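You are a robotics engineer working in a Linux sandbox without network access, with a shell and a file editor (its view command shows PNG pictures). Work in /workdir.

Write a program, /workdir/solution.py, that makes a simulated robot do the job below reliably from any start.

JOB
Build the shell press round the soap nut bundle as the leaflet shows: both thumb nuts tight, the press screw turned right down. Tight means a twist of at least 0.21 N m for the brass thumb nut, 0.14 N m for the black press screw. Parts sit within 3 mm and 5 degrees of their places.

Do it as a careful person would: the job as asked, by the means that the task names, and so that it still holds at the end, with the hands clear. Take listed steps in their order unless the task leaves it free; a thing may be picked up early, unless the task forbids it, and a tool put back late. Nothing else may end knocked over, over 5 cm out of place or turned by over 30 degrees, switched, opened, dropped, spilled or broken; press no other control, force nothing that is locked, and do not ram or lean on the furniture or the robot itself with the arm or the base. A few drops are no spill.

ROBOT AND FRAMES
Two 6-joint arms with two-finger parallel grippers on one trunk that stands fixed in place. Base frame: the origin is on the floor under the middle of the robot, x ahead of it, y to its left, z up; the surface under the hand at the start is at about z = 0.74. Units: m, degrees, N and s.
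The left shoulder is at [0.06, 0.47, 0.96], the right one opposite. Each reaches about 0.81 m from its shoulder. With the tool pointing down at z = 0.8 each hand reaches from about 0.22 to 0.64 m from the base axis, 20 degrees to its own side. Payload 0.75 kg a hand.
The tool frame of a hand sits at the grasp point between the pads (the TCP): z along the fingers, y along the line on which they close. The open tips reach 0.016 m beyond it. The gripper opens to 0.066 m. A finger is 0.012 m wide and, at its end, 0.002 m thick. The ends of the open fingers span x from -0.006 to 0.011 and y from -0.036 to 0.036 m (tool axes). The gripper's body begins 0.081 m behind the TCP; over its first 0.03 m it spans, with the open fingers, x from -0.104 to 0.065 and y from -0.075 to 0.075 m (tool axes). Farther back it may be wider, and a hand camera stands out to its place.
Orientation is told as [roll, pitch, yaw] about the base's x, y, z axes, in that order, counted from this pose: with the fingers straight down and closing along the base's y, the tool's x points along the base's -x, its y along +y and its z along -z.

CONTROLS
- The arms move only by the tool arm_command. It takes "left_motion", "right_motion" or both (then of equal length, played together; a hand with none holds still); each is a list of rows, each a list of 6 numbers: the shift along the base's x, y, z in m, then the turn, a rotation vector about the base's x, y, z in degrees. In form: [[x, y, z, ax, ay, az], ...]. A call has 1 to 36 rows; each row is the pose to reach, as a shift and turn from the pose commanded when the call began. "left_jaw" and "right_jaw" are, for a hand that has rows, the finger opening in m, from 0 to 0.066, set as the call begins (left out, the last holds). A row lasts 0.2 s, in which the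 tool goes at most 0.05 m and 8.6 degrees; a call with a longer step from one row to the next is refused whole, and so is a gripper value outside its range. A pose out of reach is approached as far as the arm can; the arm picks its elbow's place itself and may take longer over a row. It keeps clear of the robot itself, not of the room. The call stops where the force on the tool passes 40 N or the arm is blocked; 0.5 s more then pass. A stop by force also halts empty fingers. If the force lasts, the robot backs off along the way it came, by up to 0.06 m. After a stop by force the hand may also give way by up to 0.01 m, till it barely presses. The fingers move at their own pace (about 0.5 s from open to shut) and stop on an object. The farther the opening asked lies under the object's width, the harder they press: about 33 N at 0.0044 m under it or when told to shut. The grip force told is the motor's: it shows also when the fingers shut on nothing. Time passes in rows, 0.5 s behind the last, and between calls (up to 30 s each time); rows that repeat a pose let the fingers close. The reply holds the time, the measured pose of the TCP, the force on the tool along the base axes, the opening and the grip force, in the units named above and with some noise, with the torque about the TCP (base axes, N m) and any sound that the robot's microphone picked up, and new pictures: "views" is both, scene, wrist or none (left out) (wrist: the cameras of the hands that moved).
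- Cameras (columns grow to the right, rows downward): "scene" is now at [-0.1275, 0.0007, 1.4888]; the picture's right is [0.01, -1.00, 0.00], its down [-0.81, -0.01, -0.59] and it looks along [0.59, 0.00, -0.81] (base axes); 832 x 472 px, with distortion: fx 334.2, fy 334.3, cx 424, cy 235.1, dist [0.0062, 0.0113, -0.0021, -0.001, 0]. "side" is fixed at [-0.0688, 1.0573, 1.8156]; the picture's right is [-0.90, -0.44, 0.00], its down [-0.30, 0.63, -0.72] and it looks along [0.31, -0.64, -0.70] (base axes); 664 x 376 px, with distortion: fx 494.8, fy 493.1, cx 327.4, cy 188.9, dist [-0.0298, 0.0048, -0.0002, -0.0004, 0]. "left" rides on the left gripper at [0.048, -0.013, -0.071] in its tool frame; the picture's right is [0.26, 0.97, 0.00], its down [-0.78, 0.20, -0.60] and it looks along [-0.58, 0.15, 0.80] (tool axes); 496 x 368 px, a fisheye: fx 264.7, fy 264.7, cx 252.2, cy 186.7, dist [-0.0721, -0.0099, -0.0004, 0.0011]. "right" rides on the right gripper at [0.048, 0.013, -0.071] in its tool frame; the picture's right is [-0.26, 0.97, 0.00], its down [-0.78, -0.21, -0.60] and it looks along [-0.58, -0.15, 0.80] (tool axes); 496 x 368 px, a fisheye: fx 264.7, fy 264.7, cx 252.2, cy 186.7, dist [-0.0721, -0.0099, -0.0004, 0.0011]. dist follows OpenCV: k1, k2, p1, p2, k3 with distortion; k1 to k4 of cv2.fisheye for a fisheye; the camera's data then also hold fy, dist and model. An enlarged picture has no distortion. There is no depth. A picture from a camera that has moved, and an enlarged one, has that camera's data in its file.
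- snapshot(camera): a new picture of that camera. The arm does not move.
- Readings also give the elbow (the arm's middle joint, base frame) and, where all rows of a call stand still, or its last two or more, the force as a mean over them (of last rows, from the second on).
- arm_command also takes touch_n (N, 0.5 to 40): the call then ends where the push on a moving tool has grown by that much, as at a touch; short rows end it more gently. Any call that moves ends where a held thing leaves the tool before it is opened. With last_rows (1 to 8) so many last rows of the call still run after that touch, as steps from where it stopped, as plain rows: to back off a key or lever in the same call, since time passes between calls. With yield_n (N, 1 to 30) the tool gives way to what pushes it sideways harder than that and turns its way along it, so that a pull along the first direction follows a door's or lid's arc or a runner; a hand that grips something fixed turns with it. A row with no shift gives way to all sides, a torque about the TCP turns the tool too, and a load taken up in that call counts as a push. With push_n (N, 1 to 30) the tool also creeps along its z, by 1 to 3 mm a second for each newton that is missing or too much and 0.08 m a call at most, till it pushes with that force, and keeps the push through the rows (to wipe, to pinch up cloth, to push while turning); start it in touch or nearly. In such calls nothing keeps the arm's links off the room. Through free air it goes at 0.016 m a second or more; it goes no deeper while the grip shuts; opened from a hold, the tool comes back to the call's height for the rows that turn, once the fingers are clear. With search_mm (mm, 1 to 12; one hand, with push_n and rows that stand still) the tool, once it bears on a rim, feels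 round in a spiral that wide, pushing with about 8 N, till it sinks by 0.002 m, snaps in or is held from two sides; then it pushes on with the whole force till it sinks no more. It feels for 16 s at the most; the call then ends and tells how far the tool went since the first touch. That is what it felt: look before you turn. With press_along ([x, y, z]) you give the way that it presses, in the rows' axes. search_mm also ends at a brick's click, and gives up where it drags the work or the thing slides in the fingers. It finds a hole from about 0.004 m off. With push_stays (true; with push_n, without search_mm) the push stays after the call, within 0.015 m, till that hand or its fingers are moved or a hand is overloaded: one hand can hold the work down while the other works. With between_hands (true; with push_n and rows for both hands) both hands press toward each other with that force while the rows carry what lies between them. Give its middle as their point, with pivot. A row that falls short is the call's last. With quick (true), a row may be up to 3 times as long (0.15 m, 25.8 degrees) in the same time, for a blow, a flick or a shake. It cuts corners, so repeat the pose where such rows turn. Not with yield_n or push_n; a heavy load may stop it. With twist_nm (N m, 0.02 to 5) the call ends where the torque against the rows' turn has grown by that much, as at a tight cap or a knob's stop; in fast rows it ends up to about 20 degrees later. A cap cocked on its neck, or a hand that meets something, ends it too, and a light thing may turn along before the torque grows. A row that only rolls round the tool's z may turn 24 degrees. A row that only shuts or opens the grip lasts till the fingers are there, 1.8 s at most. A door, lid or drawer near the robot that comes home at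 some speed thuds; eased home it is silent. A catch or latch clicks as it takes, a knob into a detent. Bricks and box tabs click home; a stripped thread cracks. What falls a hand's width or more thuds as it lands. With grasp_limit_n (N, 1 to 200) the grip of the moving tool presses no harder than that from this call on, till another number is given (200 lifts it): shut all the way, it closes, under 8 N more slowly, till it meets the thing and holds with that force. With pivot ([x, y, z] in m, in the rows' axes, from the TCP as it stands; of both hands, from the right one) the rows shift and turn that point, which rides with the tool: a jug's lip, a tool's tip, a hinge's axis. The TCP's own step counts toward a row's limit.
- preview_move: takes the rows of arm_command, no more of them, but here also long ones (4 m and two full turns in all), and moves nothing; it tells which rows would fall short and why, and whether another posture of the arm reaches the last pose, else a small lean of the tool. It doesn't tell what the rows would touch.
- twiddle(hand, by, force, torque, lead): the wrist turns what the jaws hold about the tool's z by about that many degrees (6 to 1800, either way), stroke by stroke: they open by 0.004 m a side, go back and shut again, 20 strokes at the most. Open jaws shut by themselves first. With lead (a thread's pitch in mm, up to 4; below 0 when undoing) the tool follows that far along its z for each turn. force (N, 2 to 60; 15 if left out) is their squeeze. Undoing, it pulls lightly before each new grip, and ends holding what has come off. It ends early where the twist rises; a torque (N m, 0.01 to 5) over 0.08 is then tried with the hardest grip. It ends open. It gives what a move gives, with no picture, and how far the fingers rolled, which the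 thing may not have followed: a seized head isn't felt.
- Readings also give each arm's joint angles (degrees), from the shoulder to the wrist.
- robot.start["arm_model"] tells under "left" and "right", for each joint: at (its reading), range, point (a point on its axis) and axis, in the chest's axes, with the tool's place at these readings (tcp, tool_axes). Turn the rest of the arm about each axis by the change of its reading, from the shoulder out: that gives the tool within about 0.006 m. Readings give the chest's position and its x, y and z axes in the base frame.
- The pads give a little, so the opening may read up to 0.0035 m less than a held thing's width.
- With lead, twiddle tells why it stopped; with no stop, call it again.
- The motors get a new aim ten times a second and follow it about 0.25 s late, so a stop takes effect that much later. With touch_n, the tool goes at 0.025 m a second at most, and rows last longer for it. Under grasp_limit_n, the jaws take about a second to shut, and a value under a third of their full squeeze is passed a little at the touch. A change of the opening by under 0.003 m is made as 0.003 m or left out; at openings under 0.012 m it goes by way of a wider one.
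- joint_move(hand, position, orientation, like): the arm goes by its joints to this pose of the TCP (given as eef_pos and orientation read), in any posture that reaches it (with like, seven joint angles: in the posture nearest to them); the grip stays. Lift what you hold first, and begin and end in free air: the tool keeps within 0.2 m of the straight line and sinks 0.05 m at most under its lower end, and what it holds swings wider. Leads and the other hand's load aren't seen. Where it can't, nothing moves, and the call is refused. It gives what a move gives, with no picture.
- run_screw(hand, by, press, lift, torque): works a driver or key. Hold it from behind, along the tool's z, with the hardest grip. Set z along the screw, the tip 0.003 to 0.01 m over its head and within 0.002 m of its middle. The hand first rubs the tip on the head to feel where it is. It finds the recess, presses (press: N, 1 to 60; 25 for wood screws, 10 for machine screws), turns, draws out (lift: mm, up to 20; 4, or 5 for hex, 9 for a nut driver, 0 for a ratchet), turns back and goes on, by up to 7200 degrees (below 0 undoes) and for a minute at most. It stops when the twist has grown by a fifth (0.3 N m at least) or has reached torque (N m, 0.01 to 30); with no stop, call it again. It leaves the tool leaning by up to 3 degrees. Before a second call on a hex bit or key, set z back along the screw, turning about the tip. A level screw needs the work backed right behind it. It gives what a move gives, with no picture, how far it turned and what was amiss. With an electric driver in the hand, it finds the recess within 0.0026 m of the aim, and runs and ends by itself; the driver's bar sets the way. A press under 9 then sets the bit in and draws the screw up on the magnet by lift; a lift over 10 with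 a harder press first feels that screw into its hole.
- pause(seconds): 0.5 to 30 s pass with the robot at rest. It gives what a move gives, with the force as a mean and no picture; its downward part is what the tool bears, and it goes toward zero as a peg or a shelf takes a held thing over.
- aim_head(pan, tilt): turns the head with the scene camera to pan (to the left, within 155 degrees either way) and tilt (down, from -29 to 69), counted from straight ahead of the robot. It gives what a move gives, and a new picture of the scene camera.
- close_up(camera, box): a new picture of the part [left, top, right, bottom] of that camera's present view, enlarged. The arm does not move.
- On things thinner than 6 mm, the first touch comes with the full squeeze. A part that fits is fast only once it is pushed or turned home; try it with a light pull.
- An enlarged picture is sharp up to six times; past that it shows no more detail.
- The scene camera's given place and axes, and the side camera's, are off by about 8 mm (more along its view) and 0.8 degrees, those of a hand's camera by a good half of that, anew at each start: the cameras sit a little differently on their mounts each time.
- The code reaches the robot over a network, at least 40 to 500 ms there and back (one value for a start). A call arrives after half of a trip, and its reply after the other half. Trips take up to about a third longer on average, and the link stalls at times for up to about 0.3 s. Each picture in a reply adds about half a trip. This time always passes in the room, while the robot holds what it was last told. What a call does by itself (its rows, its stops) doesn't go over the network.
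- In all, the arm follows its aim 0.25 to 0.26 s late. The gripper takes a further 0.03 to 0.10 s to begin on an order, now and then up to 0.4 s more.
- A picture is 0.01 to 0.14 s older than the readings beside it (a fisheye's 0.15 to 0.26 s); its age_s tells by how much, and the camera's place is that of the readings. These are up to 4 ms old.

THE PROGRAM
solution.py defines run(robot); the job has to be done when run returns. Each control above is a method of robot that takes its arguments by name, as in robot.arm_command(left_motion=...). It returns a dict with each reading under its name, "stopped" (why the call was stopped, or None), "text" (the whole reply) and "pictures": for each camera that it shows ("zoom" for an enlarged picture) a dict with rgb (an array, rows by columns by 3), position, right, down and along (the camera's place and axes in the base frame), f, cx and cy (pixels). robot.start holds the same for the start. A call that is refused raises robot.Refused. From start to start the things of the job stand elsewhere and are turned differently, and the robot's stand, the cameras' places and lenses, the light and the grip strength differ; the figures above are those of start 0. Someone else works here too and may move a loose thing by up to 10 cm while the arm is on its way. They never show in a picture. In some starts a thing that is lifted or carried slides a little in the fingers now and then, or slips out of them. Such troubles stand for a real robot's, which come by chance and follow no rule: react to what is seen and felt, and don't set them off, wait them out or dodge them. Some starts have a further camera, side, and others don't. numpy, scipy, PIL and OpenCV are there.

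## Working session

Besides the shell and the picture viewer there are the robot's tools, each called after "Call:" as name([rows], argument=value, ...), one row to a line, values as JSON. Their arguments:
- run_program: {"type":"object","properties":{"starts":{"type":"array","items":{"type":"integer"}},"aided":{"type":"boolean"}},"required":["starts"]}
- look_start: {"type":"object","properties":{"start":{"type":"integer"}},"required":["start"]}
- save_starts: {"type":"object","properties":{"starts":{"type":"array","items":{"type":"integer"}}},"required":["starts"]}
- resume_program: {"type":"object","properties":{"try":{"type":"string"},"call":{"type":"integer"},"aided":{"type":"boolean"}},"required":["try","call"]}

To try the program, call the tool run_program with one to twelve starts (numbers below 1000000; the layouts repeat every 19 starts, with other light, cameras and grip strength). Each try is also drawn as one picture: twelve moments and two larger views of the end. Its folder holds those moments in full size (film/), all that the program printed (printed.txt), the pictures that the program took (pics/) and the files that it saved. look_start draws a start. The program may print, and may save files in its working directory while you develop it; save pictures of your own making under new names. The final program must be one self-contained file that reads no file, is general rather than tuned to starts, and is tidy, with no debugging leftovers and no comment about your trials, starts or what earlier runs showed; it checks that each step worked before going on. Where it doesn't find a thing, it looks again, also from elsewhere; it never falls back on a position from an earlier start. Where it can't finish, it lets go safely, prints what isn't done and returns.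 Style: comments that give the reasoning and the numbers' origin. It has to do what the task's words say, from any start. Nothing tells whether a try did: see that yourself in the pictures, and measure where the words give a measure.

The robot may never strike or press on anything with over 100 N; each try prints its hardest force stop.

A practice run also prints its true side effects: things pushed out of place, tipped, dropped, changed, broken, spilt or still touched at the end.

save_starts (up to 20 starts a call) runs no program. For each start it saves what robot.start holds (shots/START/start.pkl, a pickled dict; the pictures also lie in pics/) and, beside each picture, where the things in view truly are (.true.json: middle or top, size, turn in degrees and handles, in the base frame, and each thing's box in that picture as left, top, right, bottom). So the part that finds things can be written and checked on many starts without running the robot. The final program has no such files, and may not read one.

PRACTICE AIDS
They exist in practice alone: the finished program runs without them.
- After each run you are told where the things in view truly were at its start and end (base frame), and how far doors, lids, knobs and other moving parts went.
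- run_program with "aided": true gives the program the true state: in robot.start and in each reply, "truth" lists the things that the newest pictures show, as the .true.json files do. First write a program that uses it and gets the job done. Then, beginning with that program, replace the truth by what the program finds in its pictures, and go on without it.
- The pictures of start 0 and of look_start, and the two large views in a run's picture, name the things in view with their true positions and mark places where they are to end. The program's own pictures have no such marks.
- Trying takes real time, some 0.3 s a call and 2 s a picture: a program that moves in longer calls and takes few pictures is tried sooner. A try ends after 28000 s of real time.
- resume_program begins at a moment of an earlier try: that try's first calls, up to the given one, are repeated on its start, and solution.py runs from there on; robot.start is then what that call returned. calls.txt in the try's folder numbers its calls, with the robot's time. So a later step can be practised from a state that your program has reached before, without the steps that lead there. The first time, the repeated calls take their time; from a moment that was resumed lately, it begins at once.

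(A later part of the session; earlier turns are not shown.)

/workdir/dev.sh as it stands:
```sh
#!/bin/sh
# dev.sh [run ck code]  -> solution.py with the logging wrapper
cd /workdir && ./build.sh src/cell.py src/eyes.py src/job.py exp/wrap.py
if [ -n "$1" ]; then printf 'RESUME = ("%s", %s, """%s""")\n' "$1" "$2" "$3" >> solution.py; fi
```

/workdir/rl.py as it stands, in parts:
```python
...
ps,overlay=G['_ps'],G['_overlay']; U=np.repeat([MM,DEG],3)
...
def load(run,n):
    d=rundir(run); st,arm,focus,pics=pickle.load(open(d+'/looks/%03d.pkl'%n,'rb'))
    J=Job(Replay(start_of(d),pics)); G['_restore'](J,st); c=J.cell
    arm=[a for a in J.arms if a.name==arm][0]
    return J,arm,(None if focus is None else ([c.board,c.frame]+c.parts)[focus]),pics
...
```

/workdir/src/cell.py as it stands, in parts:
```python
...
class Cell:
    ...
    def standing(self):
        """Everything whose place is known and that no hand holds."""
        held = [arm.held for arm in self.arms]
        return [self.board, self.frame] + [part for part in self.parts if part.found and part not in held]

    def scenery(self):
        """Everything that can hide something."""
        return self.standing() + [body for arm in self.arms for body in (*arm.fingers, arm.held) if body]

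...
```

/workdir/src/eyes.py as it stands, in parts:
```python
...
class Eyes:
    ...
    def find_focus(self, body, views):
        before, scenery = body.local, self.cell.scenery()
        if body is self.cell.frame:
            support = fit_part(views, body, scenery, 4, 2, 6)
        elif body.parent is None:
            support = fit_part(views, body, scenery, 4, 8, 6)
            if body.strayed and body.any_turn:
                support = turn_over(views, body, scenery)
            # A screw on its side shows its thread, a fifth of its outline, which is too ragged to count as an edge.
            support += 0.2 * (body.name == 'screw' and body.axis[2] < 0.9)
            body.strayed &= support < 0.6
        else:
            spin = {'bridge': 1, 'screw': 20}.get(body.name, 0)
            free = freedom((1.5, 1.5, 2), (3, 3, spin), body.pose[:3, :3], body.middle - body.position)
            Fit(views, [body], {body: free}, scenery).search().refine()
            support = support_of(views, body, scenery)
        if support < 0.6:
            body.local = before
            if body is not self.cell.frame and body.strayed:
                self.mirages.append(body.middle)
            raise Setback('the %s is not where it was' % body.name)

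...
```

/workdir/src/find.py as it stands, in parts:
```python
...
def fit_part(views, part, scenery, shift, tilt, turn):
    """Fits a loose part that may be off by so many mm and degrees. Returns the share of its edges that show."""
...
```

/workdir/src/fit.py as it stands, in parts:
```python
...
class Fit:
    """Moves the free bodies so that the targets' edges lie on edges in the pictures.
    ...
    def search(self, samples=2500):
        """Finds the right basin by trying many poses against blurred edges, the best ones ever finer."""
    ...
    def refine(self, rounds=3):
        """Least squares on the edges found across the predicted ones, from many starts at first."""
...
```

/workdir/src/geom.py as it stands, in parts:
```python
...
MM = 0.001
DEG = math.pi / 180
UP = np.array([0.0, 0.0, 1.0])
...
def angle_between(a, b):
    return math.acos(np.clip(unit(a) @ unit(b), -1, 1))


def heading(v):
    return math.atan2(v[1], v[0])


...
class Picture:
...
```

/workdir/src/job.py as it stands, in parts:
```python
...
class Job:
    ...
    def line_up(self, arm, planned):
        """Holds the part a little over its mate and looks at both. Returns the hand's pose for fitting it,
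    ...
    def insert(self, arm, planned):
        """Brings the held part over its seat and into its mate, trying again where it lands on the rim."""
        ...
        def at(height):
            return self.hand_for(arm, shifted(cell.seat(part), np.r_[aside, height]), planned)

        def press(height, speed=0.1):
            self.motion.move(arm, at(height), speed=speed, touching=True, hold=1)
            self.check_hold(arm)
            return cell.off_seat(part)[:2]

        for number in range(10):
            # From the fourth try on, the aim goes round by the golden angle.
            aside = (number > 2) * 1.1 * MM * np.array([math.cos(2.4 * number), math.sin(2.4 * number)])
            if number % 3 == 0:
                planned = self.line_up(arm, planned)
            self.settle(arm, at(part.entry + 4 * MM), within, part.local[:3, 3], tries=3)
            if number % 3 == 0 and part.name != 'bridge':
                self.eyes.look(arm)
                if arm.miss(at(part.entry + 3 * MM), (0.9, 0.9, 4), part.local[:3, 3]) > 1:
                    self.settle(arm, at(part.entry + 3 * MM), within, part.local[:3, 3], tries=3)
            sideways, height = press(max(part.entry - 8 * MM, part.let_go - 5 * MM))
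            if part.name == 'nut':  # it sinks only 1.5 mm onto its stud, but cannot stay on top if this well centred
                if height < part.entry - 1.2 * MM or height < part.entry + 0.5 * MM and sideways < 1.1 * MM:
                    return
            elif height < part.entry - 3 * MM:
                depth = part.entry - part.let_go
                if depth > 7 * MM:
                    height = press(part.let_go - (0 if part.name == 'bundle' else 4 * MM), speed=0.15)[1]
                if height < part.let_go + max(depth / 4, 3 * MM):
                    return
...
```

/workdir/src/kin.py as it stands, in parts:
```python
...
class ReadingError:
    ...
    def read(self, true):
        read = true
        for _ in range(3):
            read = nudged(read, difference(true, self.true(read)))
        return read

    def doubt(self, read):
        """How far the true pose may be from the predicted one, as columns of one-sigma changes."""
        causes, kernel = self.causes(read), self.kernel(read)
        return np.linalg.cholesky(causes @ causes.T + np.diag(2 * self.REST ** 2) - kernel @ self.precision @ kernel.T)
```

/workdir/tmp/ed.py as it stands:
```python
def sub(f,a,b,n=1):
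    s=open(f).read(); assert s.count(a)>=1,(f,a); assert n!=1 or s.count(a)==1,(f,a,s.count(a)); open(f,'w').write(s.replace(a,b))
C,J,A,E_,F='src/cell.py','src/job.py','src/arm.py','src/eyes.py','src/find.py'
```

View /workdir/tmp/m.png

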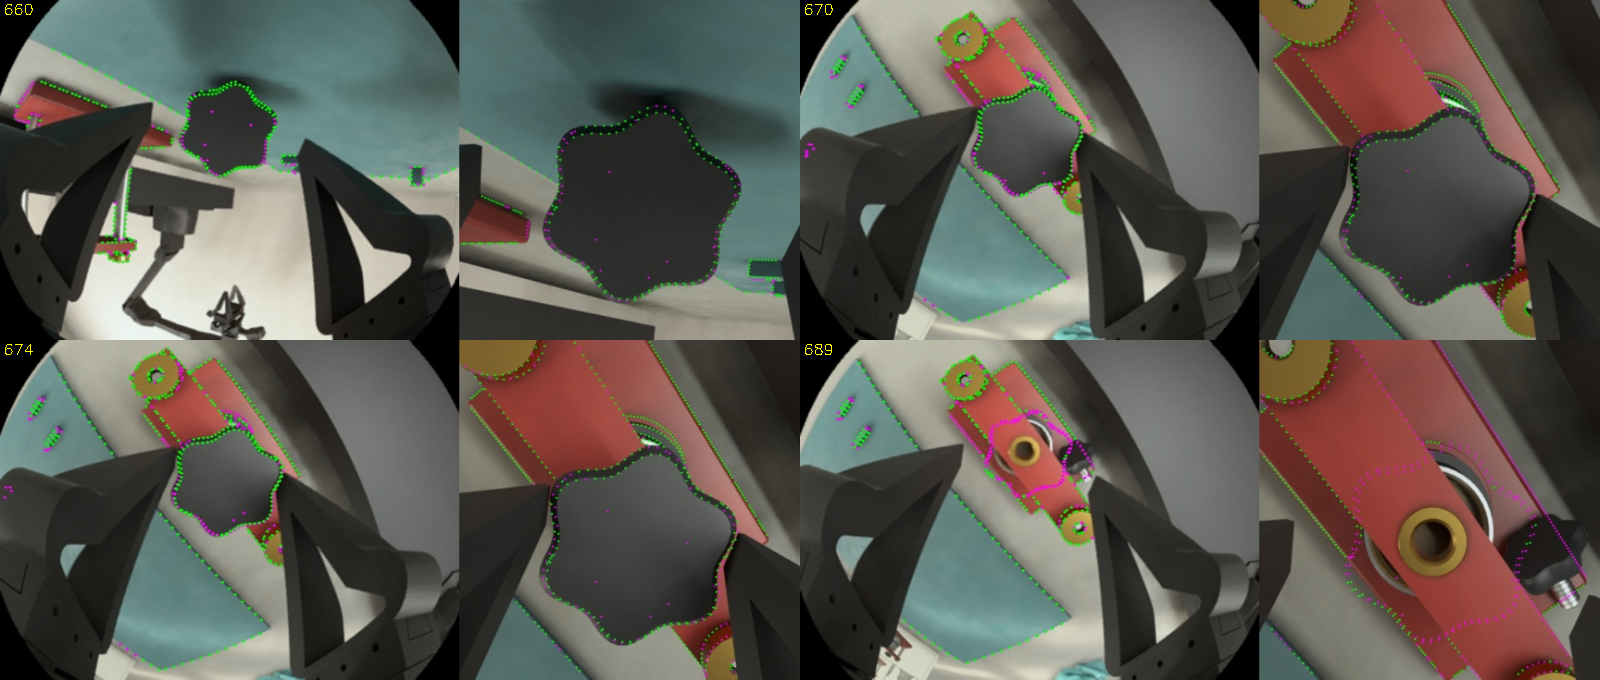

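```bash
cd /workdir && python3 - <<'EOF'
import glob,re,collections,math
acc=collections.defaultdict(list); miss=collections.defaultdict(list)
for f in sorted(glob.glob('runs/04[1-6]_*/log.txt')):
    L=open(f).read().split('\n'); ins=False; last=None
    for i,l in enumerate(L):
        if '== insert' in l: ins=True; last=None
        elif ins and 'arm_com' in l:
            m=re.search(r' (\w{3})\[ *([-\d.]+) +([-\d.]+) +([-\d.]+) *\] *$',l)
            if m: last=(m.group(1),math.hypot(float(m.group(2)),float(m.group(3))),float(m.group(4)))
        elif ins and '== release' in l:
            ins=False
            nxt='\n'.join(L[i:i+14]); bad='SETBACK' in nxt or '== pick' in nxt and '== fit' not in nxt
            if last: acc[last[0]].append((round(last[1],1),last[2],f[5:16],bad))
        elif '== ' in l: ins=False
for k,v in acc.items():
    v.sort(reverse=True); print(k,len(v),'median',v[len(v)//2][0],v[:5])
EOF
```

```text
cup 36 median 0.8 [(1.4, 0.2, '046_start58', False), (1.4, -0.3, '041_start51', False), (1.2, 1.1, '046_start69', False), (1.2, 0.9, '041_start46', False), (1.2, 0.2, '041_start49', False)]
sie 33 median 0.9 [(1.6, 0.4, '046_start65', False), (1.4, 0.4, '041_start50', False), (1.4, -0.0, '045_start59', False), (1.4, -0.4, '045_start60', False), (1.3, 0.2, '046_start67', False)]
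bas 32 median 0.6 [(1.7, 0.3, '045_start59', False), (1.5, 1.4, '045_start63', False), (1.4, 0.7, '041_start39', False), (1.4, 0.5, '041_start50', False), (1.3, 0.6, '041_start46', False)]
bun 33 median 0.7 [(1.6, 38.6, '041_start44', False), (1.4, 37.7, '046_start67', False), (1.3, 36.9, '041_start50', False), (1.3, 36.1, '046_start70', False), (1.2, 39.2, '045_start59', False)]
ram 32 median 0.8 [(2.5, 0.5, '046_start58', False), (2.2, 0.4, '046_start55', False), (2.2, -0.2, '046_start64', False), (1.9, 0.1, '045_start59', False), (1.7, 0.1, '046_start71', False)]
bri 50 median 0.6 [(2.1, 1.6, '045_start54', True), (1.2, -0.1, '045_start57', False), (1.2, -0.2, '045_start56', False), (1.1, -0.5, '045_start61', False), (1.0, 2.3, '046_start66', False)]
nut 61 median 0.6 [(2.2, 7.1, '041_start39', False), (1.8, 7.5, '045_start59', False), (1.5, 6.4, '046_start71', False), (1.3, 7.7, '041_start49', False), (1.3, 6.8, '045_start52', False)]
scr 27 median 0.4 [(1.6, 13.3, '046_start61', True), (1.4, 11.3, '046_start67', False), (0.9, 11.1, '043_start46', False), (0.8, 12.9, '046_start70', False), (0.8, 11.9, '041_start51', False)]
```

```bash
cd /workdir && export OMP_NUM_THREADS=1; export PYTHONPATH=/workdir:$PYTHONPATH
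mkdir -p tmp/x78/looks; cp runs/049_start78/looks/*.pkl tmp/x78/looks/
cat > tmp/t84.py <<'EOF'
# the lying screw from close by: how does the fit depend on the tilt's freedom?
from rl import *
for run,ns in (('049_start78',(632,635,657,660)),('043_start46',(694,697))):
  for n in ns:
    for sig in (8,3,1.5):
        J,arm,part,pics=load(run,n); c=J.cell
        if n in (660,): part.pose=first
        if n==657: first=part.pose
        views=[(Picture(pics[0]),arm.camera)]
        Fit(views,c.standing(),{arm.hand:arm.error.doubt(arm.read)},c.scenery()).search().refine()
        b=ps(part); az=heading(part.axis)/DEG
        s=fit_part([(Picture(pics[1]),arm.camera)],part,c.scenery(),4,sig,6)
        print(run,n,'sig',sig,'from',b,'az %.1f'%az,'->',ps(part),'az %.1f'%(heading(part.axis)/DEG),'sup %.2f'%s,flush=True)
EOF
timeout 280 python3 tmp/t84.py; awk '$1>=685 && $1<=725' runs/043_start46/log.txt | cut -c1-170
```

```text
049_start78 632 sig 8 from [ 616.   -217.37  753.65] t64.5 y122.3 az 58.6 -> [ 614.88 -217.69  755.6 ] t64.5 y120.3 az 59.1 sup 0.52
049_start78 632 sig 3 from [ 616.   -217.37  753.65] t64.5 y122.3 az 58.6 -> [ 614.87 -217.69  755.61] t64.4 y120.2 az 59.1 sup 0.51
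049_start78 632 sig 1.5 from [ 616.   -217.37  753.65] t64.5 y122.3 az 58.6 -> [ 614.79 -217.7   755.69] t64.4 y120.3 az 59.0 sup 0.53
049_start78 635 sig 8 from [ 614.61 -218.3   756.27] t65.8 y151.1 az 58.4 -> [ 613.49 -218.16  757.08] t65.8 y150.2 az 57.8 sup 0.47
049_start78 635 sig 3 from [ 614.61 -218.3   756.27] t65.8 y151.1 az 58.4 -> [ 613.5  -218.17  757.09] t65.9 y150.2 az 57.8 sup 0.47
049_start78 635 sig 1.5 from [ 614.61 -218.3   756.27] t65.8 y151.1 az 58.4 -> [ 613.5  -218.17  757.28] t65.8 y153.7 az 58.8 sup 0.48
049_start78 657 sig 8 from [421.02 -51.17 753.48] t64.3 y44.8 az 60.0 -> [420.65 -48.26 752.5 ] t62.1 y46.5 az 58.0 sup 0.66
049_start78 657 sig 3 from [421.02 -51.17 753.48] t64.3 y44.8 az 60.0 -> [422.52 -49.78 755.74] t66.7 y43.4 az 61.6 sup 0.70
049_start78 657 sig 1.5 from [421.02 -51.17 753.48] t64.3 y44.8 az 60.0 -> [420.8  -49.76 752.86] t63.1 y44.9 az 58.9 sup 0.68
049_start78 660 sig 8 from [421.02 -51.17 753.48] t64.3 y44.8 az 60.0 -> [420.72 -53.05 754.57] t66.1 y43.1 az 60.5 sup 0.72
049_start78 660 sig 3 from [421.02 -51.17 753.48] t64.3 y44.8 az 60.0 -> [420.74 -52.9  754.33] t65.7 y43.4 az 60.5 sup 0.71
049_start78 660 sig 1.5 from [421.02 -51.17 753.48] t64.3 y44.8 az 60.0 -> [421.89 -50.24 753.98] t64.9 y44.2 az 60.3 sup 0.72
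043_start46 694 sig 8 from [ 609.39 -213.39  753.09] t65.9 y-77.8 az -156.0 -> [ 608.53 -211.82  756.25] t68.7 y-74.8 az -154.2 sup 0.75
043_start46 694 sig 3 from [ 609.39 -213.39  753.09] t65.9 y-77.8 az -156.0 -> [ 608.73 -211.98  756.37] t68.8 y-74.9 az -154.5 sup 0.75
043_start46 694 sig 1.5 from [ 609.39 -213.39  753.09] t65.9 y-77.8 az -156.0 -> [ 608.31 -212.31  755.63] t67.8 y-75.7 az -154.7 sup 0.74
043_start46 697 sig 8 from [ 607.63 -212.49  756.95] t69.4 y-75.2 az -155.0 -> [ 610.1  -213.16  756.6 ] t69.7 y-76.7 az -156.9 sup 0.77
043_start46 697 sig 3 from [ 607.63 -212.49  756.95] t69.4 y-75.2 az -155.0 -> [ 609.84 -212.92  756.43] t69.4 y-76.5 az -156.5 sup 0.76
043_start46 697 sig 1.5 from [ 607.63 -212.49  756.95] t69.4 y-75.2 az -155.0 -> [ 609.62 -212.45  756.41] t69.4 y-75.9 az -155.9 sup 0.76
687    0 == seek screw
691    0 SURVEY fra[262.8 -37.7 739.4] t0.0 y86.8 | scr[ 609.4 -213.4  753.1] t65.9 y-77.8
691    0   TRUTH fra[256 -39 815] y87 t0 | scr[ 582 -221  763] y-77 t65
691    0 PLAN screw right lean -30 skew 0 (array([435. , -80.2, 748. ]), 0)
691    0 == pick right screw
692 1355    arm_com  r [ 531.1 -244.8  817.4] o65.9 F[-4 -2  2] w[-18  12  11] 
694 1355 LOOK r d[0.7 0.6 0.1 0.2 0.3 0.2] sup 0.68/187 | screw sup 0.74 d[-1.8  0.9  3.9  1.4 -3.2  1. ] [ 607.6 -212.5  757. ] t69.4 y-75.2 TRUE[ 582 -221  763] y-77 t6
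695 1360    arm_com  r [ 549.3 -239.   799. ] o65.9 F[-3 -2  3] w[-39   4  31] 
697 1360 LOOK r d[-0.2  0.2  0.6 -0.1  0.   0. ] sup 0.74/181 | screw sup 0.78 d[ 2.3 -0.8 -0.4 -0.4 -0.5 -1.8] [ 610.  -213.2  756.6] t69.7 y-76.7 TRUE[ 582 -221  763] y
698 1364    arm_com  r [ 565.7 -231.7  783. ] o65.9 F[-3 -2  3] w[-60   5  54] 
698 1364    settled [-1.2 -0.1  0.5] rot [0.3 0.1 0.1]
699 1365    arm_com  r [ 566.  -231.5  782.8] o44.5 F[-7 -4  6] w[-64   6  57] tw-0.02 g33 
700 1368    arm_com  r [ 564.9 -231.   812.7] o44.5 F[ 2  1 -6] w[-33   8  27] scr[-155.7 -355.2  -78.6] 
700 1368 == set_down right
701 1374    arm_com  r [ 480.8 -124.3  853.4] o44.5 F[-5 -5  0] w[18 66 59] scr[ -69.5 -233.5  -64.5] 
702 1376    arm_com  r [440.2 -87.3 827.7] o44.5 F[0 0 1] w[29 74 70] scr[ -34.2 -174.7  -91. ] 
704 1376 LOOK r d[ 1.7 -1.5 -0.4 -0.1  0.5 -0.3] sup 0.82/296 | screw sup 0.67 d[ 0.4  0.5  1.1 -0.5  1.2 -0.6]  TRUE[429 -81 797] y-169 t4
705 1379    arm_com  r [441.3 -88.5 808.6] o44.5 F[-4 -4  1] w[28 73 69] scr[ -33.9 -177.9 -111. ] 
705 1379    settled [-2.3 -0.6 -1.1] rot [ 0.1 -0.2  0.2]
706 1381    arm_com  r [440.6 -87.3 803.5] o44.5 F[-6 -7  8] w[29 73 69] scr[ -32.8 -176.8 -116.1] 
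706 1381 == release right
707 1383    arm_com  r [440.6 -86.7 804.2] o44.5 F[-5 -2  0] w[29 73 69] scr[ -32.2 -176.7 -115.3] 
708 1384    arm_com  r [441.1 -86.7 804.2] o57.5 F[1 0 0] w[29 73 69] 
709 1387    arm_com  r [ 454.3 -100.4  835.4] o57.5 F[ 2  1 -4] w[28 79 70] 
711 1387 LOOK r d[ 1.1 -0.4 -0.5 -0.   0.6 -0.1] sup 0.84/437 | screw sup 0.69 d[-0.6  1.2 -1.  -0.1 -0.4 -0.1] [434.5 -79.5 748.5] t0.0 y-169.2 TRUE[427 -79 773] y-169 t
711 1387 PLAN screw right lean 0 skew 0 None
711 1387 == pick right screw
712 1394    arm_com  r [435.9 -78.  855.4] o65.9 F[ 0 -1  2] w[-2 76  1] 
714 1394 LOOK r d[ 1.1 -0.2 -0.4  0.1 -0.  -0.1] sup 0.88/350 | screw sup 0.76 d[-0.8  0.2  0.3 -0.   0.  -0.1] [433.7 -79.3 748.8] t0.0 y-169.4 TRUE[427 -79 773] y-169 t
715 1397    arm_com  r [435.  -78.6 817.2] o65.9 F[0 0 2] w[-2 70  1] 
717 1397 LOOK r d[ 0.1 -0.2 -0.5 -0.  -0.1  0. ] sup 0.86/349 | screw sup 0.83 d[-0.1 -0.  -0.4  0.   0.   0.2] [433.6 -79.3 748.4] t0.0 y-169.2 TRUE[427 -79 773] y-169 t
718 1400    arm_com  r [434.4 -79.2 805.6] o65.9 F[1 0 1] w[-2 69  1] 
718 1400    settled [ 0.3 -0.4  0.3] rot [-0.  -0.2  0.1]
719 1402    arm_com  r [434.1 -79.6 804.7] o44.5 F[2 2 6] w[-2 69  1] tw-0.02 g33 
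720 1405    arm_com  r [433.7 -80.7 833.5] o44.5 F[ 0  1 -4] w[-2 73  0] scr[ -31.8 -174.2  -87.7] 
720 1405 == insert right
721 1410    arm_com  r [263.7 -35.3 955.6] o44.5 F[2 2 1] w[-2 82  4] scr[ 1.7 -2.4 34.4] 
723 1410 LOOK r d[ 3.3  1.4 -1.  -0.1 -0.  -0.2] sup 0.78/602 | screw sup 0.82 d[ 0.6  0.3  0.1 -0.9  0.5 -0. ]  TRUE[259 -36 923] y-153 t0
724 1413    arm_com  r [264.5 -36.6 944.4] o44.5 F[4 7 0] w[-3 79  4] scr[ 0.2 -1.5 23. ] 
725 1415    arm_com  r [264.1 -36.9 943.1] o44.5 F[1 2 0] w[-3 78  5] scr[-0.3 -1.3 21.7] 
```

```bash
cd /workdir && export OMP_NUM_THREADS=1; export PYTHONPATH=/workdir:$PYTHONPATH
cp tmp/src_047/*.py src/
python3 - <<'EOF'
import sys; sys.path.insert(0,'tmp')
from ed import *
sub(E_,"""            support = fit_part(views, body, scenery, 4, 8, 6)
            if body.strayed and body.any_turn:
""","""            # A screw lies at 65 degrees, on its tip and the knob's rim. The knob's face tells that tilt less well
            # than the head camera did, and the thread, a fifth of the outline, is too ragged to count as an edge.
            lying = body.name == 'screw' and abs(angle_between(body.axis, UP) - 65 * DEG) < 8 * DEG
            support = fit_part(views, body, scenery, 4, 1.5 if lying else 8, 6) + 0.2 * lying
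            if body.strayed and body.any_turn and not (lying and support > 0.6):
""")
sub(J,"""        for number in range(10):
            # From the fourth try on, the aim goes round by the golden angle.
            aside = (number > 2) * 1.1 * MM * np.array([math.cos(2.4 * number), math.sin(2.4 * number)])
            if number % 3 == 0:
                planned = self.line_up(arm, planned)
""","""        astray = False
        for number in range(10):
            # From the fourth try on, the aim goes round by the golden angle.
            aside = (number > 2) * 1.1 * MM * np.array([math.cos(2.4 * number), math.sin(2.4 * number)])
            afresh = astray or number % 3 == 0
            if afresh:
                planned = self.line_up(arm, planned)
""")
sub(J,"""            if number % 3 == 0 and part.name != 'bridge':""","""            if afresh and part.name != 'bridge':""")
sub(J,"""            if part.name == 'nut':  # it sinks only""","""            # In its mate a part reads up to 2.5 mm off. Farther off, it has slid down outside or swung in the fingers.
            astray = sideways > 4 * MM
            if astray:
                continue
            if part.name == 'nut':  # it sinks only""")
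EOF
diff -r tmp/src_047 src; timeout 200 python3 tmp/t83.py | grep -v "^ fit\|turn_over"
./dev.sh ../tmp/x78 577 "
_LIMIT[0]=2
for a in J.arms:
    a.error.seen=[]; a.error.solve(); a.update(robot.start)
    a.camera.local=inv(a.read)@Picture(robot.start['pictures'][a.name]).told
    a.update(robot.real.start); a.take_stock()
s=c.parts[8]; s.lose()
J.stand_back()
M.jaws(J.arms,45*MM)
for a in J.arms: J.eyes.calibrate(a)
J.eyes.survey()
J.persist(functools.partial(J.fit,s),J.recover)
J.park(J.arms)
"
```

```text
diff -r tmp/src_047/eyes.py src/eyes.py
130,131c130,134
<             support = fit_part(views, body, scenery, 4, 8, 6)
<             if body.strayed and body.any_turn:
---
>             # A screw lies at 65 degrees, on its tip and the knob's rim. The knob's face tells that tilt less well
>             # than the head camera did, and the thread, a fifth of the outline, is too ragged to count as an edge.
>             lying = body.name == 'screw' and abs(angle_between(body.axis, UP) - 65 * DEG) < 8 * DEG
>             support = fit_part(views, body, scenery, 4, 1.5 if lying else 8, 6) + 0.2 * lying
>             if body.strayed and body.any_turn and not (lying and support > 0.6):
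diff -r tmp/src_047/job.py src/job.py
262a263
>         astray = False
266c267,268
<             if number % 3 == 0:
---
>             afresh = astray or number % 3 == 0
>             if afresh:
269c271
<             if number % 3 == 0 and part.name != 'bridge':
---
>             if afresh and part.name != 'bridge':
273a276,279
>             # In its mate a part reads up to 2.5 mm off. Farther off, it has slid down outside or swung in the fingers.
>             astray = sideways > 4 * MM
>             if astray:
>                 continue
mount [-5.89  1.37  2.48  0.15 -0.25  0.19]
ok
 hand d [ 1.6   6.1   2.43 -0.23 -2.32 -1.91] screw [ 613.87 -217.1   755.42] t65.0 y153.9 sup 0.48524412107227904
ok
 hand d [ 0.18  0.15 -0.48 -0.12 -0.14 -0.12] screw [ 613.52 -217.34  755.72] t65.3 y153.7 sup 0.48807322224297145
2524 solution.py
```

Call:
resume_program(try="047_start78", call=577)

```text
start 78: the program ran to its end; ended at 1553 s after 154 calls; force stops 0; side effects: none; picture: runs/050_start78/film.png
truly, at the start (base frame, m): red press frame middle [0.504, -0.041, 0.823], turned -149.0 degrees; drip cup middle [0.6, 0.12, 0.77], turned -90.0 degrees; black sieve plate middle [0.607, 0.268, 0.756], turned -10.0 degrees; press basket middle [0.519, 0.145, 0.772], turned 18.0 degrees; brown soap nut bundle middle [0.522, 0.267, 0.763], turned 172.0 degrees; wooden ram middle [0.392, 0.136, 0.763], turned -123.0 degrees; red press bridge middle [0.404, -0.196, 0.761], turned 173.0 degrees; brass thumb nut middle [0.525, -0.19, 0.755], turned -90.0 degrees; brass thumb nut middle [0.544, -0.324, 0.755], turned 159.0 degrees; black press screw middle [0.623, -0.22, 0.773], turned -73.0 degrees; teal parts board middle [0.53, -0.03, 0.755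], turned -90.0 degrees
truly, at the end (base frame, m): red press frame middle [0.268, -0.034, 0.815], turned -90.0 degrees; drip cup middle [0.269, -0.035, 0.778], turned -120.0 degrees; black sieve plate middle [0.269, -0.035, 0.802], turned -78.0 degrees; press basket middle [0.269, -0.034, 0.828], turned -8.0 degrees; wooden ram middle [0.269, -0.034, 0.849], turned -143.0 degrees; red press bridge middle [0.268, -0.035, 0.876], turned -90.0 degrees; brass thumb nut middle [0.269, -0.1, 0.888], turned -74.0 degrees; brass thumb nut middle [0.268, 0.032, 0.888], turned -168.0 degrees; black press screw middle [0.268, -0.035, 0.89], turned 105.0 degrees; teal t-shirt middle [0.511, 0.543, 0.772], its own corners (two of the hem, then the upper outer ends) [[0.515, 0.464, 0.741], [0.507, 0.536, 0.741], [0.609, 0.592, 0.741], [0.434, 0.488, 0.741]], the middle of its top edge [0.534, 0.627, 0.745], 20% lying open
fitted 9 real 589 s
```

```bash
cd /workdir && cp tmp/final_047.py solution.py; d=$(ls -dt runs/*_start78 | head -1); echo $d; cut -c1-175 $d/log.txt | awk '$1>=653' | head -120
```

```text
runs/050_start78
653 1333    arm_com  l [472.2  52.8 824. ] o65.9 F[-7  5  2] w[  50   74 -104] 
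654 1335    arm_com  l [463.   28.3 800. ] o65.9 F[-7  5  2] w[  53   72 -109] 
656 1335 LOOK l d[ 4.7  1.1  3.8 -1.3 -0.4  1.9] sup 0.71/375 | screw sup 0.68 d[ 0.6  2.7 -1.6  3.8  4.2  1.1] [426.2 -49.3 752.4] t63.4 y129.8
657 1338    arm_com  l [457.4   5.4 790.9] o65.9 F[-7  6  2] w[  50   74 -105] 
659 1338 LOOK l d[-0.1  0.1 -0.1 -0.   0.  -0. ] sup 0.70/363 | screw sup 0.72 d[ 0.1  0.2 -0.6  0.5 -0.2  0.1] [426.2 -49.1 751.9] t62.8 y129.5
660 1340    arm_com  l [449.9  -6.5 780.7] o65.9 F[-8  5  3] w[  49   73 -104] 
660 1340    settled [ 0.8 -1.1  0.6] rot [ 0.3  0.  -0.3]
661 1342    arm_com  l [450.7  -6.6 779.4] o44.9 F[ 4 -3  3] w[  49   72 -104] tw0.03 g24 
662 1344    arm_com  l [450.9  -6.4 809.6] o44.9 F[ 6 -5 -4] w[  49   74 -102] scr[ -16.5 -157.7  -83.6] 
662 1344 == insert left
663 1349    arm_com  l [377.5 -17.4 985.6] o44.9 F[ 8 -8  1] w[ 34  89 -24] scr[-21.2 -95.   79.8] 
664 1354    arm_com  l [288.2 -34.1 990.3] o44.9 F[ 2 -5 -1] w[15 95 85] scr[ -5.8 -19.   68.9] 
665 1356    arm_com  l [273.9 -35.6 953.8] o44.9 F[ 2 -5  0] w[ 12  89 103] scr[-1.5 -4.6 32.1] 
667 1356 LOOK l d[ 0.2 -0.2 -0.  -0.2  0.2 -0.1] sup 0.78/365 | screw sup 0.69 d[ 0.4  0.5  0.1 -0.3  0.1 -1.5] 
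668 1359    arm_com  l [270.6 -33.1 947. ] o44.9 F[  5 -10   1] w[ 13  84 102] scr[-0.9 -0.5 25.4] 
669 1361    arm_com  l [270.2 -32.8 944.7] o44.9 F[ 3 -6  2] w[ 13  84 101] scr[-0.6  0.  23.1] 
670 1363    arm_com  l [270.  -31.9 941.9] o44.9 F[ 0 -1 -2] w[ 13  83 101] scr[ 0.5  0.3 20.3] 
670 1363    settled [-0.4  0.6  1.2] rot [ 0.1 -0.   0.1]
672 1363 LOOK l d[0.  0.3 0.1 0.  0.1 0. ] sup 0.78/371 | screw sup 0.71 d[ 0.2  0.6  0.2 -0.7  0.5 -0.6] 
673 1365    arm_com  l [271.4 -32.  943.6] o44.9 F[  4 -10  -1] w[ 12  83 101] scr[ 0.5 -1.4 21.8] 
674 1367    arm_com  l [271.4 -31.1 941.8] o44.9 F[ 3 -6  1] w[ 12  82 101] scr[ 1.2 -1.7 19.9] 
675 1368    arm_com  l [269.5 -32.5 941.6] o44.9 F[ 2 -3  1] w[ 12  82 101] scr[-0.3  0.3 19.7] 
675 1368    settled [ 0.3 -0.   0.9] rot [-0.2 -0.1  0.1]
676 1370    arm_com  l [267.9 -33.1 935.7] o44.9 F[-3  1  3] w[ 13  81 101] scr[-1.   2.2 13.8] 
676 1370 == release left
677 1372    arm_com  l [267.8 -33.  935.9] o44.9 F[ 0 -1 -2] w[ 13  81 101] scr[-0.9  2.4 14. ] 
678 1373    arm_com  l [268.1 -32.4 936.1] o56.8 F[ 0  0 -1] w[ 12  81 101] 
679 1375    arm_com  l [273.2 -26.9 971.2] o56.8 F[ 0 -2 -4] w[ 12  87 102] 
679 1375 == check_placed left screw
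681 1375 LOOK l d[ 0.9 -0.7 -0.8  0.1  0.1 -0.1] sup 0.78/530 | screw sup 0.61 d[ 0.2 -1.2 -0.9 -1.1  3.4 -0.9] [266.1 -36.  878.6] t3.8 y-83.2 seat[-2.   2.8 13.1] t3.8
681 1375 PLAN screw right lean 0 skew 0 None
681 1375 == pick right screw
682 1382    arm_com  l [ 251.1  499.  1065.7] o56.8 F[2 0 2] w[  1  94 -10] 
683 1383    arm_com  l [ 250.7  499.2 1065.4] o56.8 F[3 1 2] w[  1  94 -10] 
684 1387    arm_com  r [271.9 -33.3 972.7] o66.0 F[-3 -6 -2] w[ 4 91  2] 
686 1387 LOOK r d[ 0.9 -3.4  0.9 -0.3  0.1 -0. ] sup 0.70/725 | screw sup 0.73 d[ 1.6  1.4 -1.1  1.1 -2.6 -0.3] [267.7 -34.6 877.5] t1.0 y-83.5
687 1390    arm_com  r [269.6 -34.  945.2] o66.0 F[4 6 1] w[ 3 81  3] 
689 1390 LOOK r d[-0.1 -0.4 -0.2  0.   0.   0.1] sup 0.66/792 | screw sup 0.69 d[-0.3  0.1 -0.5  0.3  0.4 -0.1] [267.3 -34.5 876.9] t1.3 y-83.6
690 1393    arm_com  r [268.7 -34.1 935.7] o66.0 F[1 1 3] w[ 3 79  3] 
690 1393    settled [ 0.7  0.1 -1.3] rot [-0.1 -0.3  0.1]
691 1394    arm_com  r [269.  -34.3 935.5] o44.6 F[-1 -1  5] w[ 3 79  3] tw0.01 g24 
692 1396    arm_com  r [269.5 -34.2 966. ] o44.9 F[ 0  2 -2] w[ 3 85  3] scr[-1.3  1.  42. ] 
692 1396 == insert right
693 1399    arm_com  r [268.4 -33.7 956.8] o44.9 F[1 2 2] w[ 2 81  0] scr[-0.5  0.4 32.7] 
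695 1399 LOOK r d[-0.4 -1.2 -0.2  0.3 -0.1  0.1] sup 0.69/525 | screw sup 0.77 d[-0.5 -0.4  1.4  0.2  0.  -0.3] 
696 1401    arm_com  r [267.9 -34.7 949.2] o44.9 F[0 1 2] w[ 2 80  0] scr[ 0.6  0.1 23.8] 
697 1403    arm_com  r [267.4 -35.2 946.7] o44.9 F[0 2 1] w[ 2 80  0] scr[ 0.3  0.9 21.3] 
697 1403    settled [0.1 0.9 0.2] rot [ 0.2  0.2 -0.1]
699 1403 LOOK r d[ 0.3 -1.4 -0.5  0.1 -0.1  0.2] sup 0.69/542 | screw sup 0.73 d[-0.2 -0.2  0.1  0.2 -0.2 -0.2] 
700 1406    arm_com  r [268.3 -37.2 936.2] o44.7 F[1 1 8] w[ 3 78  0] scr[-0.5  0.1 10.7] 
700 1406 == release right
701 1408    arm_com  r [268.2 -37.2 936.2] o44.7 F[2 4 1] w[ 3 78  0] scr[-0.5  0.2 10.7] 
702 1409    arm_com  r [268.6 -37.  935.6] o56.7 F[3 5 1] w[ 3 78  0] 
703 1411    arm_com  r [269.  -37.5 962.3] o56.7 F[ 2  3 -2] w[ 2 83  0] 
703 1411 == check_placed right screw
705 1411 LOOK r d[ 0.2 -1.1  0.1  0.1  0.1  0. ] sup 0.70/699 | screw sup 0.66 d[ 0.  -0.7  0.1  0.   0.2  0.5] [268.2 -37.4 876.3] t0.4 y-78.7 seat[-0.6  0.3 10.9] t0.4
705 1411 == screw_on screw
705 1411 == hover screw
706 1414    arm_com  r [270.3 -36.4 960.6] o59.7 F[1 1 2] w[ 2 83  0] 
707 1417    arm_com  r [270.5 -36.4 956.6] o59.7 F[0 1 2] w[   2   83 -160] 
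709 1417 LOOK r d[-1.3  1.1 -0.4 -0.8 -0.4  0.4] sup 0.71/663 | screw sup 0.75 d[ 2.   3.6  1.1  1.9 -1.8 -0.2] [270.2 -33.9 877.4] t2.6 y-78.9 seat[ 1.8 -1.6 12. ] t2.6
710 1420    arm_com  r [268.4 -34.3 936.4] o59.7 F[-1  2  2] w[   2   78 -160] 
710 1420    settled [-0.6 -0.8 -1.5] rot [-0.  -0.   0.1]
711 1422    arm_com  r [269.5 -35.2 935. ] o44.9 F[ 1  0 10] w[   2   78 -160] tw0.01 g14 
712 1430    arm_com  r [268.7 -35.1 933.1] o44.9 F[1 1 4] w[  3  78 160] tw0.02 g15 
713 1431    arm_com  r [268.7 -35.1 933.2] o44.9 F[-1 -2 -2] w[  3  78 160] tw0.03 g15 
714 1435    arm_com  r [268.7 -35.1 931.8] o58.8 F[0 1 0] w[   2   77 -160] 
716 1435 LOOK r d[-1.6  0.4 -0.3  0.1 -0.7 -0.7] sup 0.65/707 | screw sup 0.70 d[ -1.4  -1.4  -3.   -1.3   0.1 -20. ] [268.7 -35.2 874.4] t1.8 y-98.9 seat[-0.1 -0.9  9. ] t1.8
717 1439    arm_com  r [267.5 -35.  931.6] o44.9 F[2 5 2] w[   2   77 -160] tw-0.02 g14 
718 1445    arm_com  r [266.9 -35.4 930.3] o44.9 F[-1 -3 -1] w[  2  77 159] tw0.06 g14 
719 1446    arm_com  r [267.  -35.3 930.2] o44.9 F[2 4 3] w[  2  77 159] tw0.00 g15 
720 1450    arm_com  r [267.  -34.9 929.2] o58.8 F[ 0  1 -1] w[   2   77 -160] 
722 1450 LOOK r d[ 1.1  0.4  0.2  0.1  0.1 -0.6] sup 0.70/702 | screw sup 0.67 d[  1.2  -0.1  -1.1  -0.2  -0.3 -18.5] [270.  -35.3 873.4] t2.1 y-117.4 seat[-0.8 -1.8  7.9] t2.
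723 1452    arm_com  r [268.8 -35.  929.7] o58.8 F[ 2  4 -1] w[   3   77 -160] 
723 1452    settled [ 0.3 -1.1  1.2] rot [0.3 0.1 0.3]
724 1454    arm_com  r [267.7 -35.6 929.3] o45.0 F[3 7 2] w[   3   77 -160] tw-0.04 g14 
725 1462    arm_com  r [267.7 -36.  928.7] o45.0 F[0 3 0] w[  3  77 159] tw-0.01 g14 
726 1463    arm_com  r [267.8 -36.  928.6] o45.0 F[1 4 0] w[  3  77 160] tw-0.00 g14 
727 1467    arm_com  r [267.9 -36.4 928.6] o59.0 F[2 4 0] w[   3   77 -160] 
729 1467 LOOK r d[-0.5 -0.   0.1 -0.  -0.3  0.5] sup 0.74/705 | screw sup 0.74 d[ -0.7   1.2  -1.6   2.2   0.3 -19.3] [269.3 -34.2 871.8] t2.0 y-136.8 seat[ 0.6 -1.1  6.4] t2.
730 1469    arm_com  r [267.4 -36.5 928.5] o59.0 F[-3 -5 -2] w[   3   77 -160] 
731 1471    arm_com  r [269.5 -35.4 930.4] o59.0 F[-1  0  3] w[   3   78 -160] 
731 1471    settled [ 0.4  1.2 -1.1] rot [-0.3 -0.2 -0. ]
732 1472    arm_com  r [268.3 -34.7 929.6] o44.9 F[0 3 9] w[   3   77 -160] tw0.01 g15 
733 1479    arm_com  r [267.8 -34.9 927.6] o44.9 F[-1  0 -1] w[  3  77 159] tw0.03 g15 
734 1480    arm_com  r [267.8 -34.9 927.7] o44.9 F[1 1 1] w[  3  77 160] tw-0.02 g15 
735 1484    arm_com  r [268.2 -34.4 927.7] o58.8 F[2 2 0] w[   3   77 -160] 
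737 1484 LOOK r d[-0.1 -0.  -0.3  0.2 -0.1 -0.2] sup 0.63/717 | screw sup 0.74 d[  0.1  -1.   -2.   -0.3   0.  -17.1] [269.4 -35.2 869.8] t1.9 y-153.9 seat[-0.6 -1.   4.4] t1.
738 1488    arm_com  r [268.2 -34.5 927.5] o44.9 F[-1 -2  0] w[   3   77 -160] tw0.03 g14 
739 1493    arm_com  r [267.4 -34.6 926.3] o44.9 F[1 2 0] w[  3  77 159] tw-0.00 g15 
740 1494    arm_com  r [267.5 -34.5 926.3] o44.9 F[2 5 4] w[  3  77 160] tw-0.02 g15 
741 1498    arm_com  r [267.4 -33.9 926.2] o58.8 F[1 3 0] w[   3   77 -160] 
743 1498 LOOK r d[ 0.2  0.4  0.2 -0.3  0.1 -0.3] sup 0.68/703 | screw sup 0.65 d[ -0.    0.9  -1.4   0.7   0.3 -20. ] [269.4 -34.4 868.5] t1.6 y-173.9 seat[-0.1 -0.9  3. ] t1.
744 1501    arm_com  r [268.  -34.5 926.8] o45.0 F[1 1 0] w[   3   77 -160] tw0.03 g15 
745 1510    arm_com  r [267.3 -35.  925.5] o45.0 F[ 0 -1 -1] w[  3  77 160] tw0.01 g14 
746 1511    arm_com  r [267.4 -35.  925.5] o45.0 F[ 2  3 -1] w[  3  77 160] tw0.05 g14 
747 1515    arm_com  r [266.9 -34.7 925. ] o59.0 F[1 4 0] w[   3   77 -160] 
749 1515 LOOK r d[ 0.1  0.3 -0.4  0.1 -0.1 -0.4] sup 0.63/700 | screw sup 0.79 d[ -0.2   0.1  -1.6   0.5   0.1 -20.1] [269.2 -34.2 866.8] t1.5 y166.0 seat[-0.1 -0.8  1.4] t1.5
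750 1518    arm_com  r [267.5 -34.7 924.7] o45.0 F[1 2 0] w[   3   77 -160] tw0.00 g15 
751 1524    arm_com  r [267.6 -35.4 923.9] o45.0 F[-1  0  0] w[ 3 76 76] tw-0.20 g14 stopped in row 28 (right hand): the torque grew by the amount asked; the co
752 1526    arm_com  r [267.6 -35.4 923.9] o45.0 F[-1  0  0] w[ 3 77 76] tw-0.21 g14 
752 1526 == tighten right screw
753 1527    arm_com  r [267.6 -35.4 923.9] o59.0 F[-1 -1  0] w[ 3 77 75] 
755 1527 LOOK r d[ 1.9  0.8  0.7 -0.5  0.6  0.6] sup 0.71/815 | screw sup 0.73 d[-0.5  0.3 -0.9  0.5  2.   7.1] [268.6 -33.9 866. ] t0.9 y173.1 seat[0.2 0.5 0.5] t0.9
756 1530    arm_com  r [269.5 -34.6 924.6] o44.9 F[0 0 0] w[ 3 77 75] tw0.01 g24 
757 1534    arm_com  r [269.4 -34.6 924.6] o44.9 F[1 0 1] w[ 3 77 82] tw-0.08 g25 stopped in row 11 (right hand): the torque grew by the amount asked; the co
758 1536    arm_com  r [269.4 -34.6 924.6] o44.9 F[-1  1  0] w[ 3 77 82] tw-0.10 g24 
759 1537    arm_com  r [269.5 -34.7 924.6] o58.8 F[-1  0  0] w[ 3 77 82] 
761 1537 LOOK r d[-0.2 -0.1  0.2  0.   0.1  0.1] sup 0.71/777 | screw sup 0.76 d[-0.5 -0.7  0.1 -0.6  0.5 -7.3] [268.1 -34.6 866.1] t1.0 y165.7 seat[-0.4  0.9  0.6] t1.0
762 1540    arm_com  r [269.2 -34.8 924.8] o44.9 F[1 1 0] w[ 3 77 82] tw-0.01 g24 
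763 1541    arm_com  r [269.2 -34.8 924.8] o44.9 F[1 0 0] w[ 3 77 82] tw-0.01 g24 stopped in row 4 (right hand): the torque grew by the amount asked; the com
764 1542    arm_com  r [269.2 -34.8 924.8] o44.9 F[1 0 0] w[ 3 77 82] tw0.02 g24 
765 1544    arm_com  r [269.2 -34.9 924.8] o56.8 F[0 0 0] w[ 3 77 82] 
766 1546    arm_com  r [269.7 -35.2 949.8] o56.8 F[-1  0 -3] w[ 2 82 82] 
768 1546 LOOK r d[ 0.2  0.2 -0.  -0.2  0.   0. ] sup 0.68/724 | screw sup 0.72 d[ 0.1  0.5  0.3  0.9 -0.1 -0.6] [268.2 -34.1 866.3] t1.4 y165.2 seat[0.5 0.8 0.9] t1.4
769 1548    joint_m  r [269.3 -35.2 947.1] o56.8 F[0 0 2] w[ 2 82 82] 
770 1553    arm_com  r [ 250.7 -500.6 1050.4] o56.8 F[4 0 2] w[  2  92 -14] 
770 1553 END fitted 9 real 589 s cpu 83
```

```bash
cd /workdir && ./build.sh src/cell.py src/eyes.py src/job.py && cp solution.py tmp/final_051.py && md5sum solution.py && awk 'length>120' solution.py | wc -l && diff tmp/final_047.py solution.py | grep -c '^[<>]' && grep -n "print(\|open(\|pickle\|RESUME" solution.py; for r in 046_start61 046_start67 046_start70 046_start55; do echo $r; awk '/== fit screw/{f=1} f' runs/$r/log.txt | grep "torque grew" | cut -c1-125; done; cat tight.py | head -30
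```

```text
2375 solution.py
b8e3b0f59c03dafc6aee566a5cff91a9  solution.py
0
17
2366:            print('The press is not finished: %s. Still to fit: %s.' % (setback, left))
046_start61
550 1139    arm_com  r [260.6 -42.8 924.2] o44.9 F[1 1 0] w[ 1 76 87] tw-0.16 g16 stopped in row 30 (right hand): the torque 
556 1150    arm_com  r [261.2 -42.3 924.3] o44.5 F[0 1 0] w[ 1 76 96] tw-0.11 g30 stopped in row 14 (right hand): the torque 
562 1158    arm_com  r [261.9 -43.2 924.3] o44.5 F[1 1 0] w[ 1 77 97] tw-0.08 g30 stopped in row 4 (right hand): the torque g
046_start67
704 1462    arm_com  r [266.9 -39.6 924.8] o45.0 F[ 0  1 -1] w[ 3 74 67] tw-0.15 g16 stopped in row 27 (right hand): the torq
710 1475    arm_com  r [267.9 -40.2 925.1] o45.0 F[0 2 0] w[ 3 74 80] tw-0.05 g21 stopped in row 16 (right hand): the torque 
716 1482    arm_com  r [268.1 -39.8 925.1] o45.0 F[0 1 0] w[ 3 74 81] tw-0.09 g21 stopped in row 4 (right hand): the torque g
046_start70
549 1084    arm_com  r [270.2 -36.8 923.9] o44.9 F[0 0 0] w[ 4 78 74] tw-0.17 g14 stopped in row 27 (right hand): the torque 
555 1094    arm_com  r [269.5 -38.2 924.2] o44.5 F[-1 -2  0] w[ 3 78 82] tw0.04 g34 stopped in row 12 (right hand): the torqu
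561 1101    arm_com  r [268.1 -37.2 924.4] o44.5 F[0 0 0] w[ 3 78 84] tw-0.02 g33 stopped in row 4 (right hand): the torque g
046_start55
504 1041    arm_com  r [272.  -19.5 922.8] o44.8 F[ 0  1 -1] w[ 1 78 86] tw-0.15 g15 stopped in row 29 (right hand): the torq
510 1051    arm_com  r [272.1 -19.  923.1] o44.4 F[0 0 0] w[ 0 78 92] tw0.01 g33 stopped in row 10 (right hand): the torque g
516 1059    arm_com  r [271.9 -19.5 923.2] o44.4 F[0 0 0] w[ 0 78 94] tw-0.08 g33 stopped in row 4 (right hand): the torque g
# per nut/screw: yaw past the catch yaw after each step of tighten (aided logs), twists and grip
import sys,re,glob
for d in sorted(glob.glob('/workdir/runs/%s*'%sys.argv[1])):
    cur=None; outs=[]; intight=False
    for l in open(d+'/log.txt'):
        m=re.search(r'== check_placed \w+ (nut|screw)',l)
        if m: cur=dict(name=m.group(1),y0=None,s=[]); outs.append(cur); intight=False
        if not cur: continue
        if '== tighten' in l: intight=True; cur['s'].append('T')
        if '== pick' in l: intight=False
        m=re.search(r'LOOK.*seat.*TRUE\[.*?\] y(-?\d+)',l)
        if m:
            y=int(m.group(1))
            if cur['y0'] is None: cur['y0']=y
            elif intight: cur['s'].append('[%d]'%((cur['y0']-y+180)%360-180))
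        m=re.search(r'tw(-?[\d.]+) g(\d+)(.*)',l)
        if m and intight and (float(m.group(1))>0.08 or 'torque' in m.group(3)): cur['s'].append('%s%s'%(m.group(1)[1:],'S' if 'torque' in m.group(3) else '')); cur['g']=m.group(2)
        if 'SETBACK' in l and intight: cur['s'].append('!!')
    for c in outs:
        if c['s']: print(d[-7:],c['name'],'g'+c.get('g',''),' '.join(c['s']))
```

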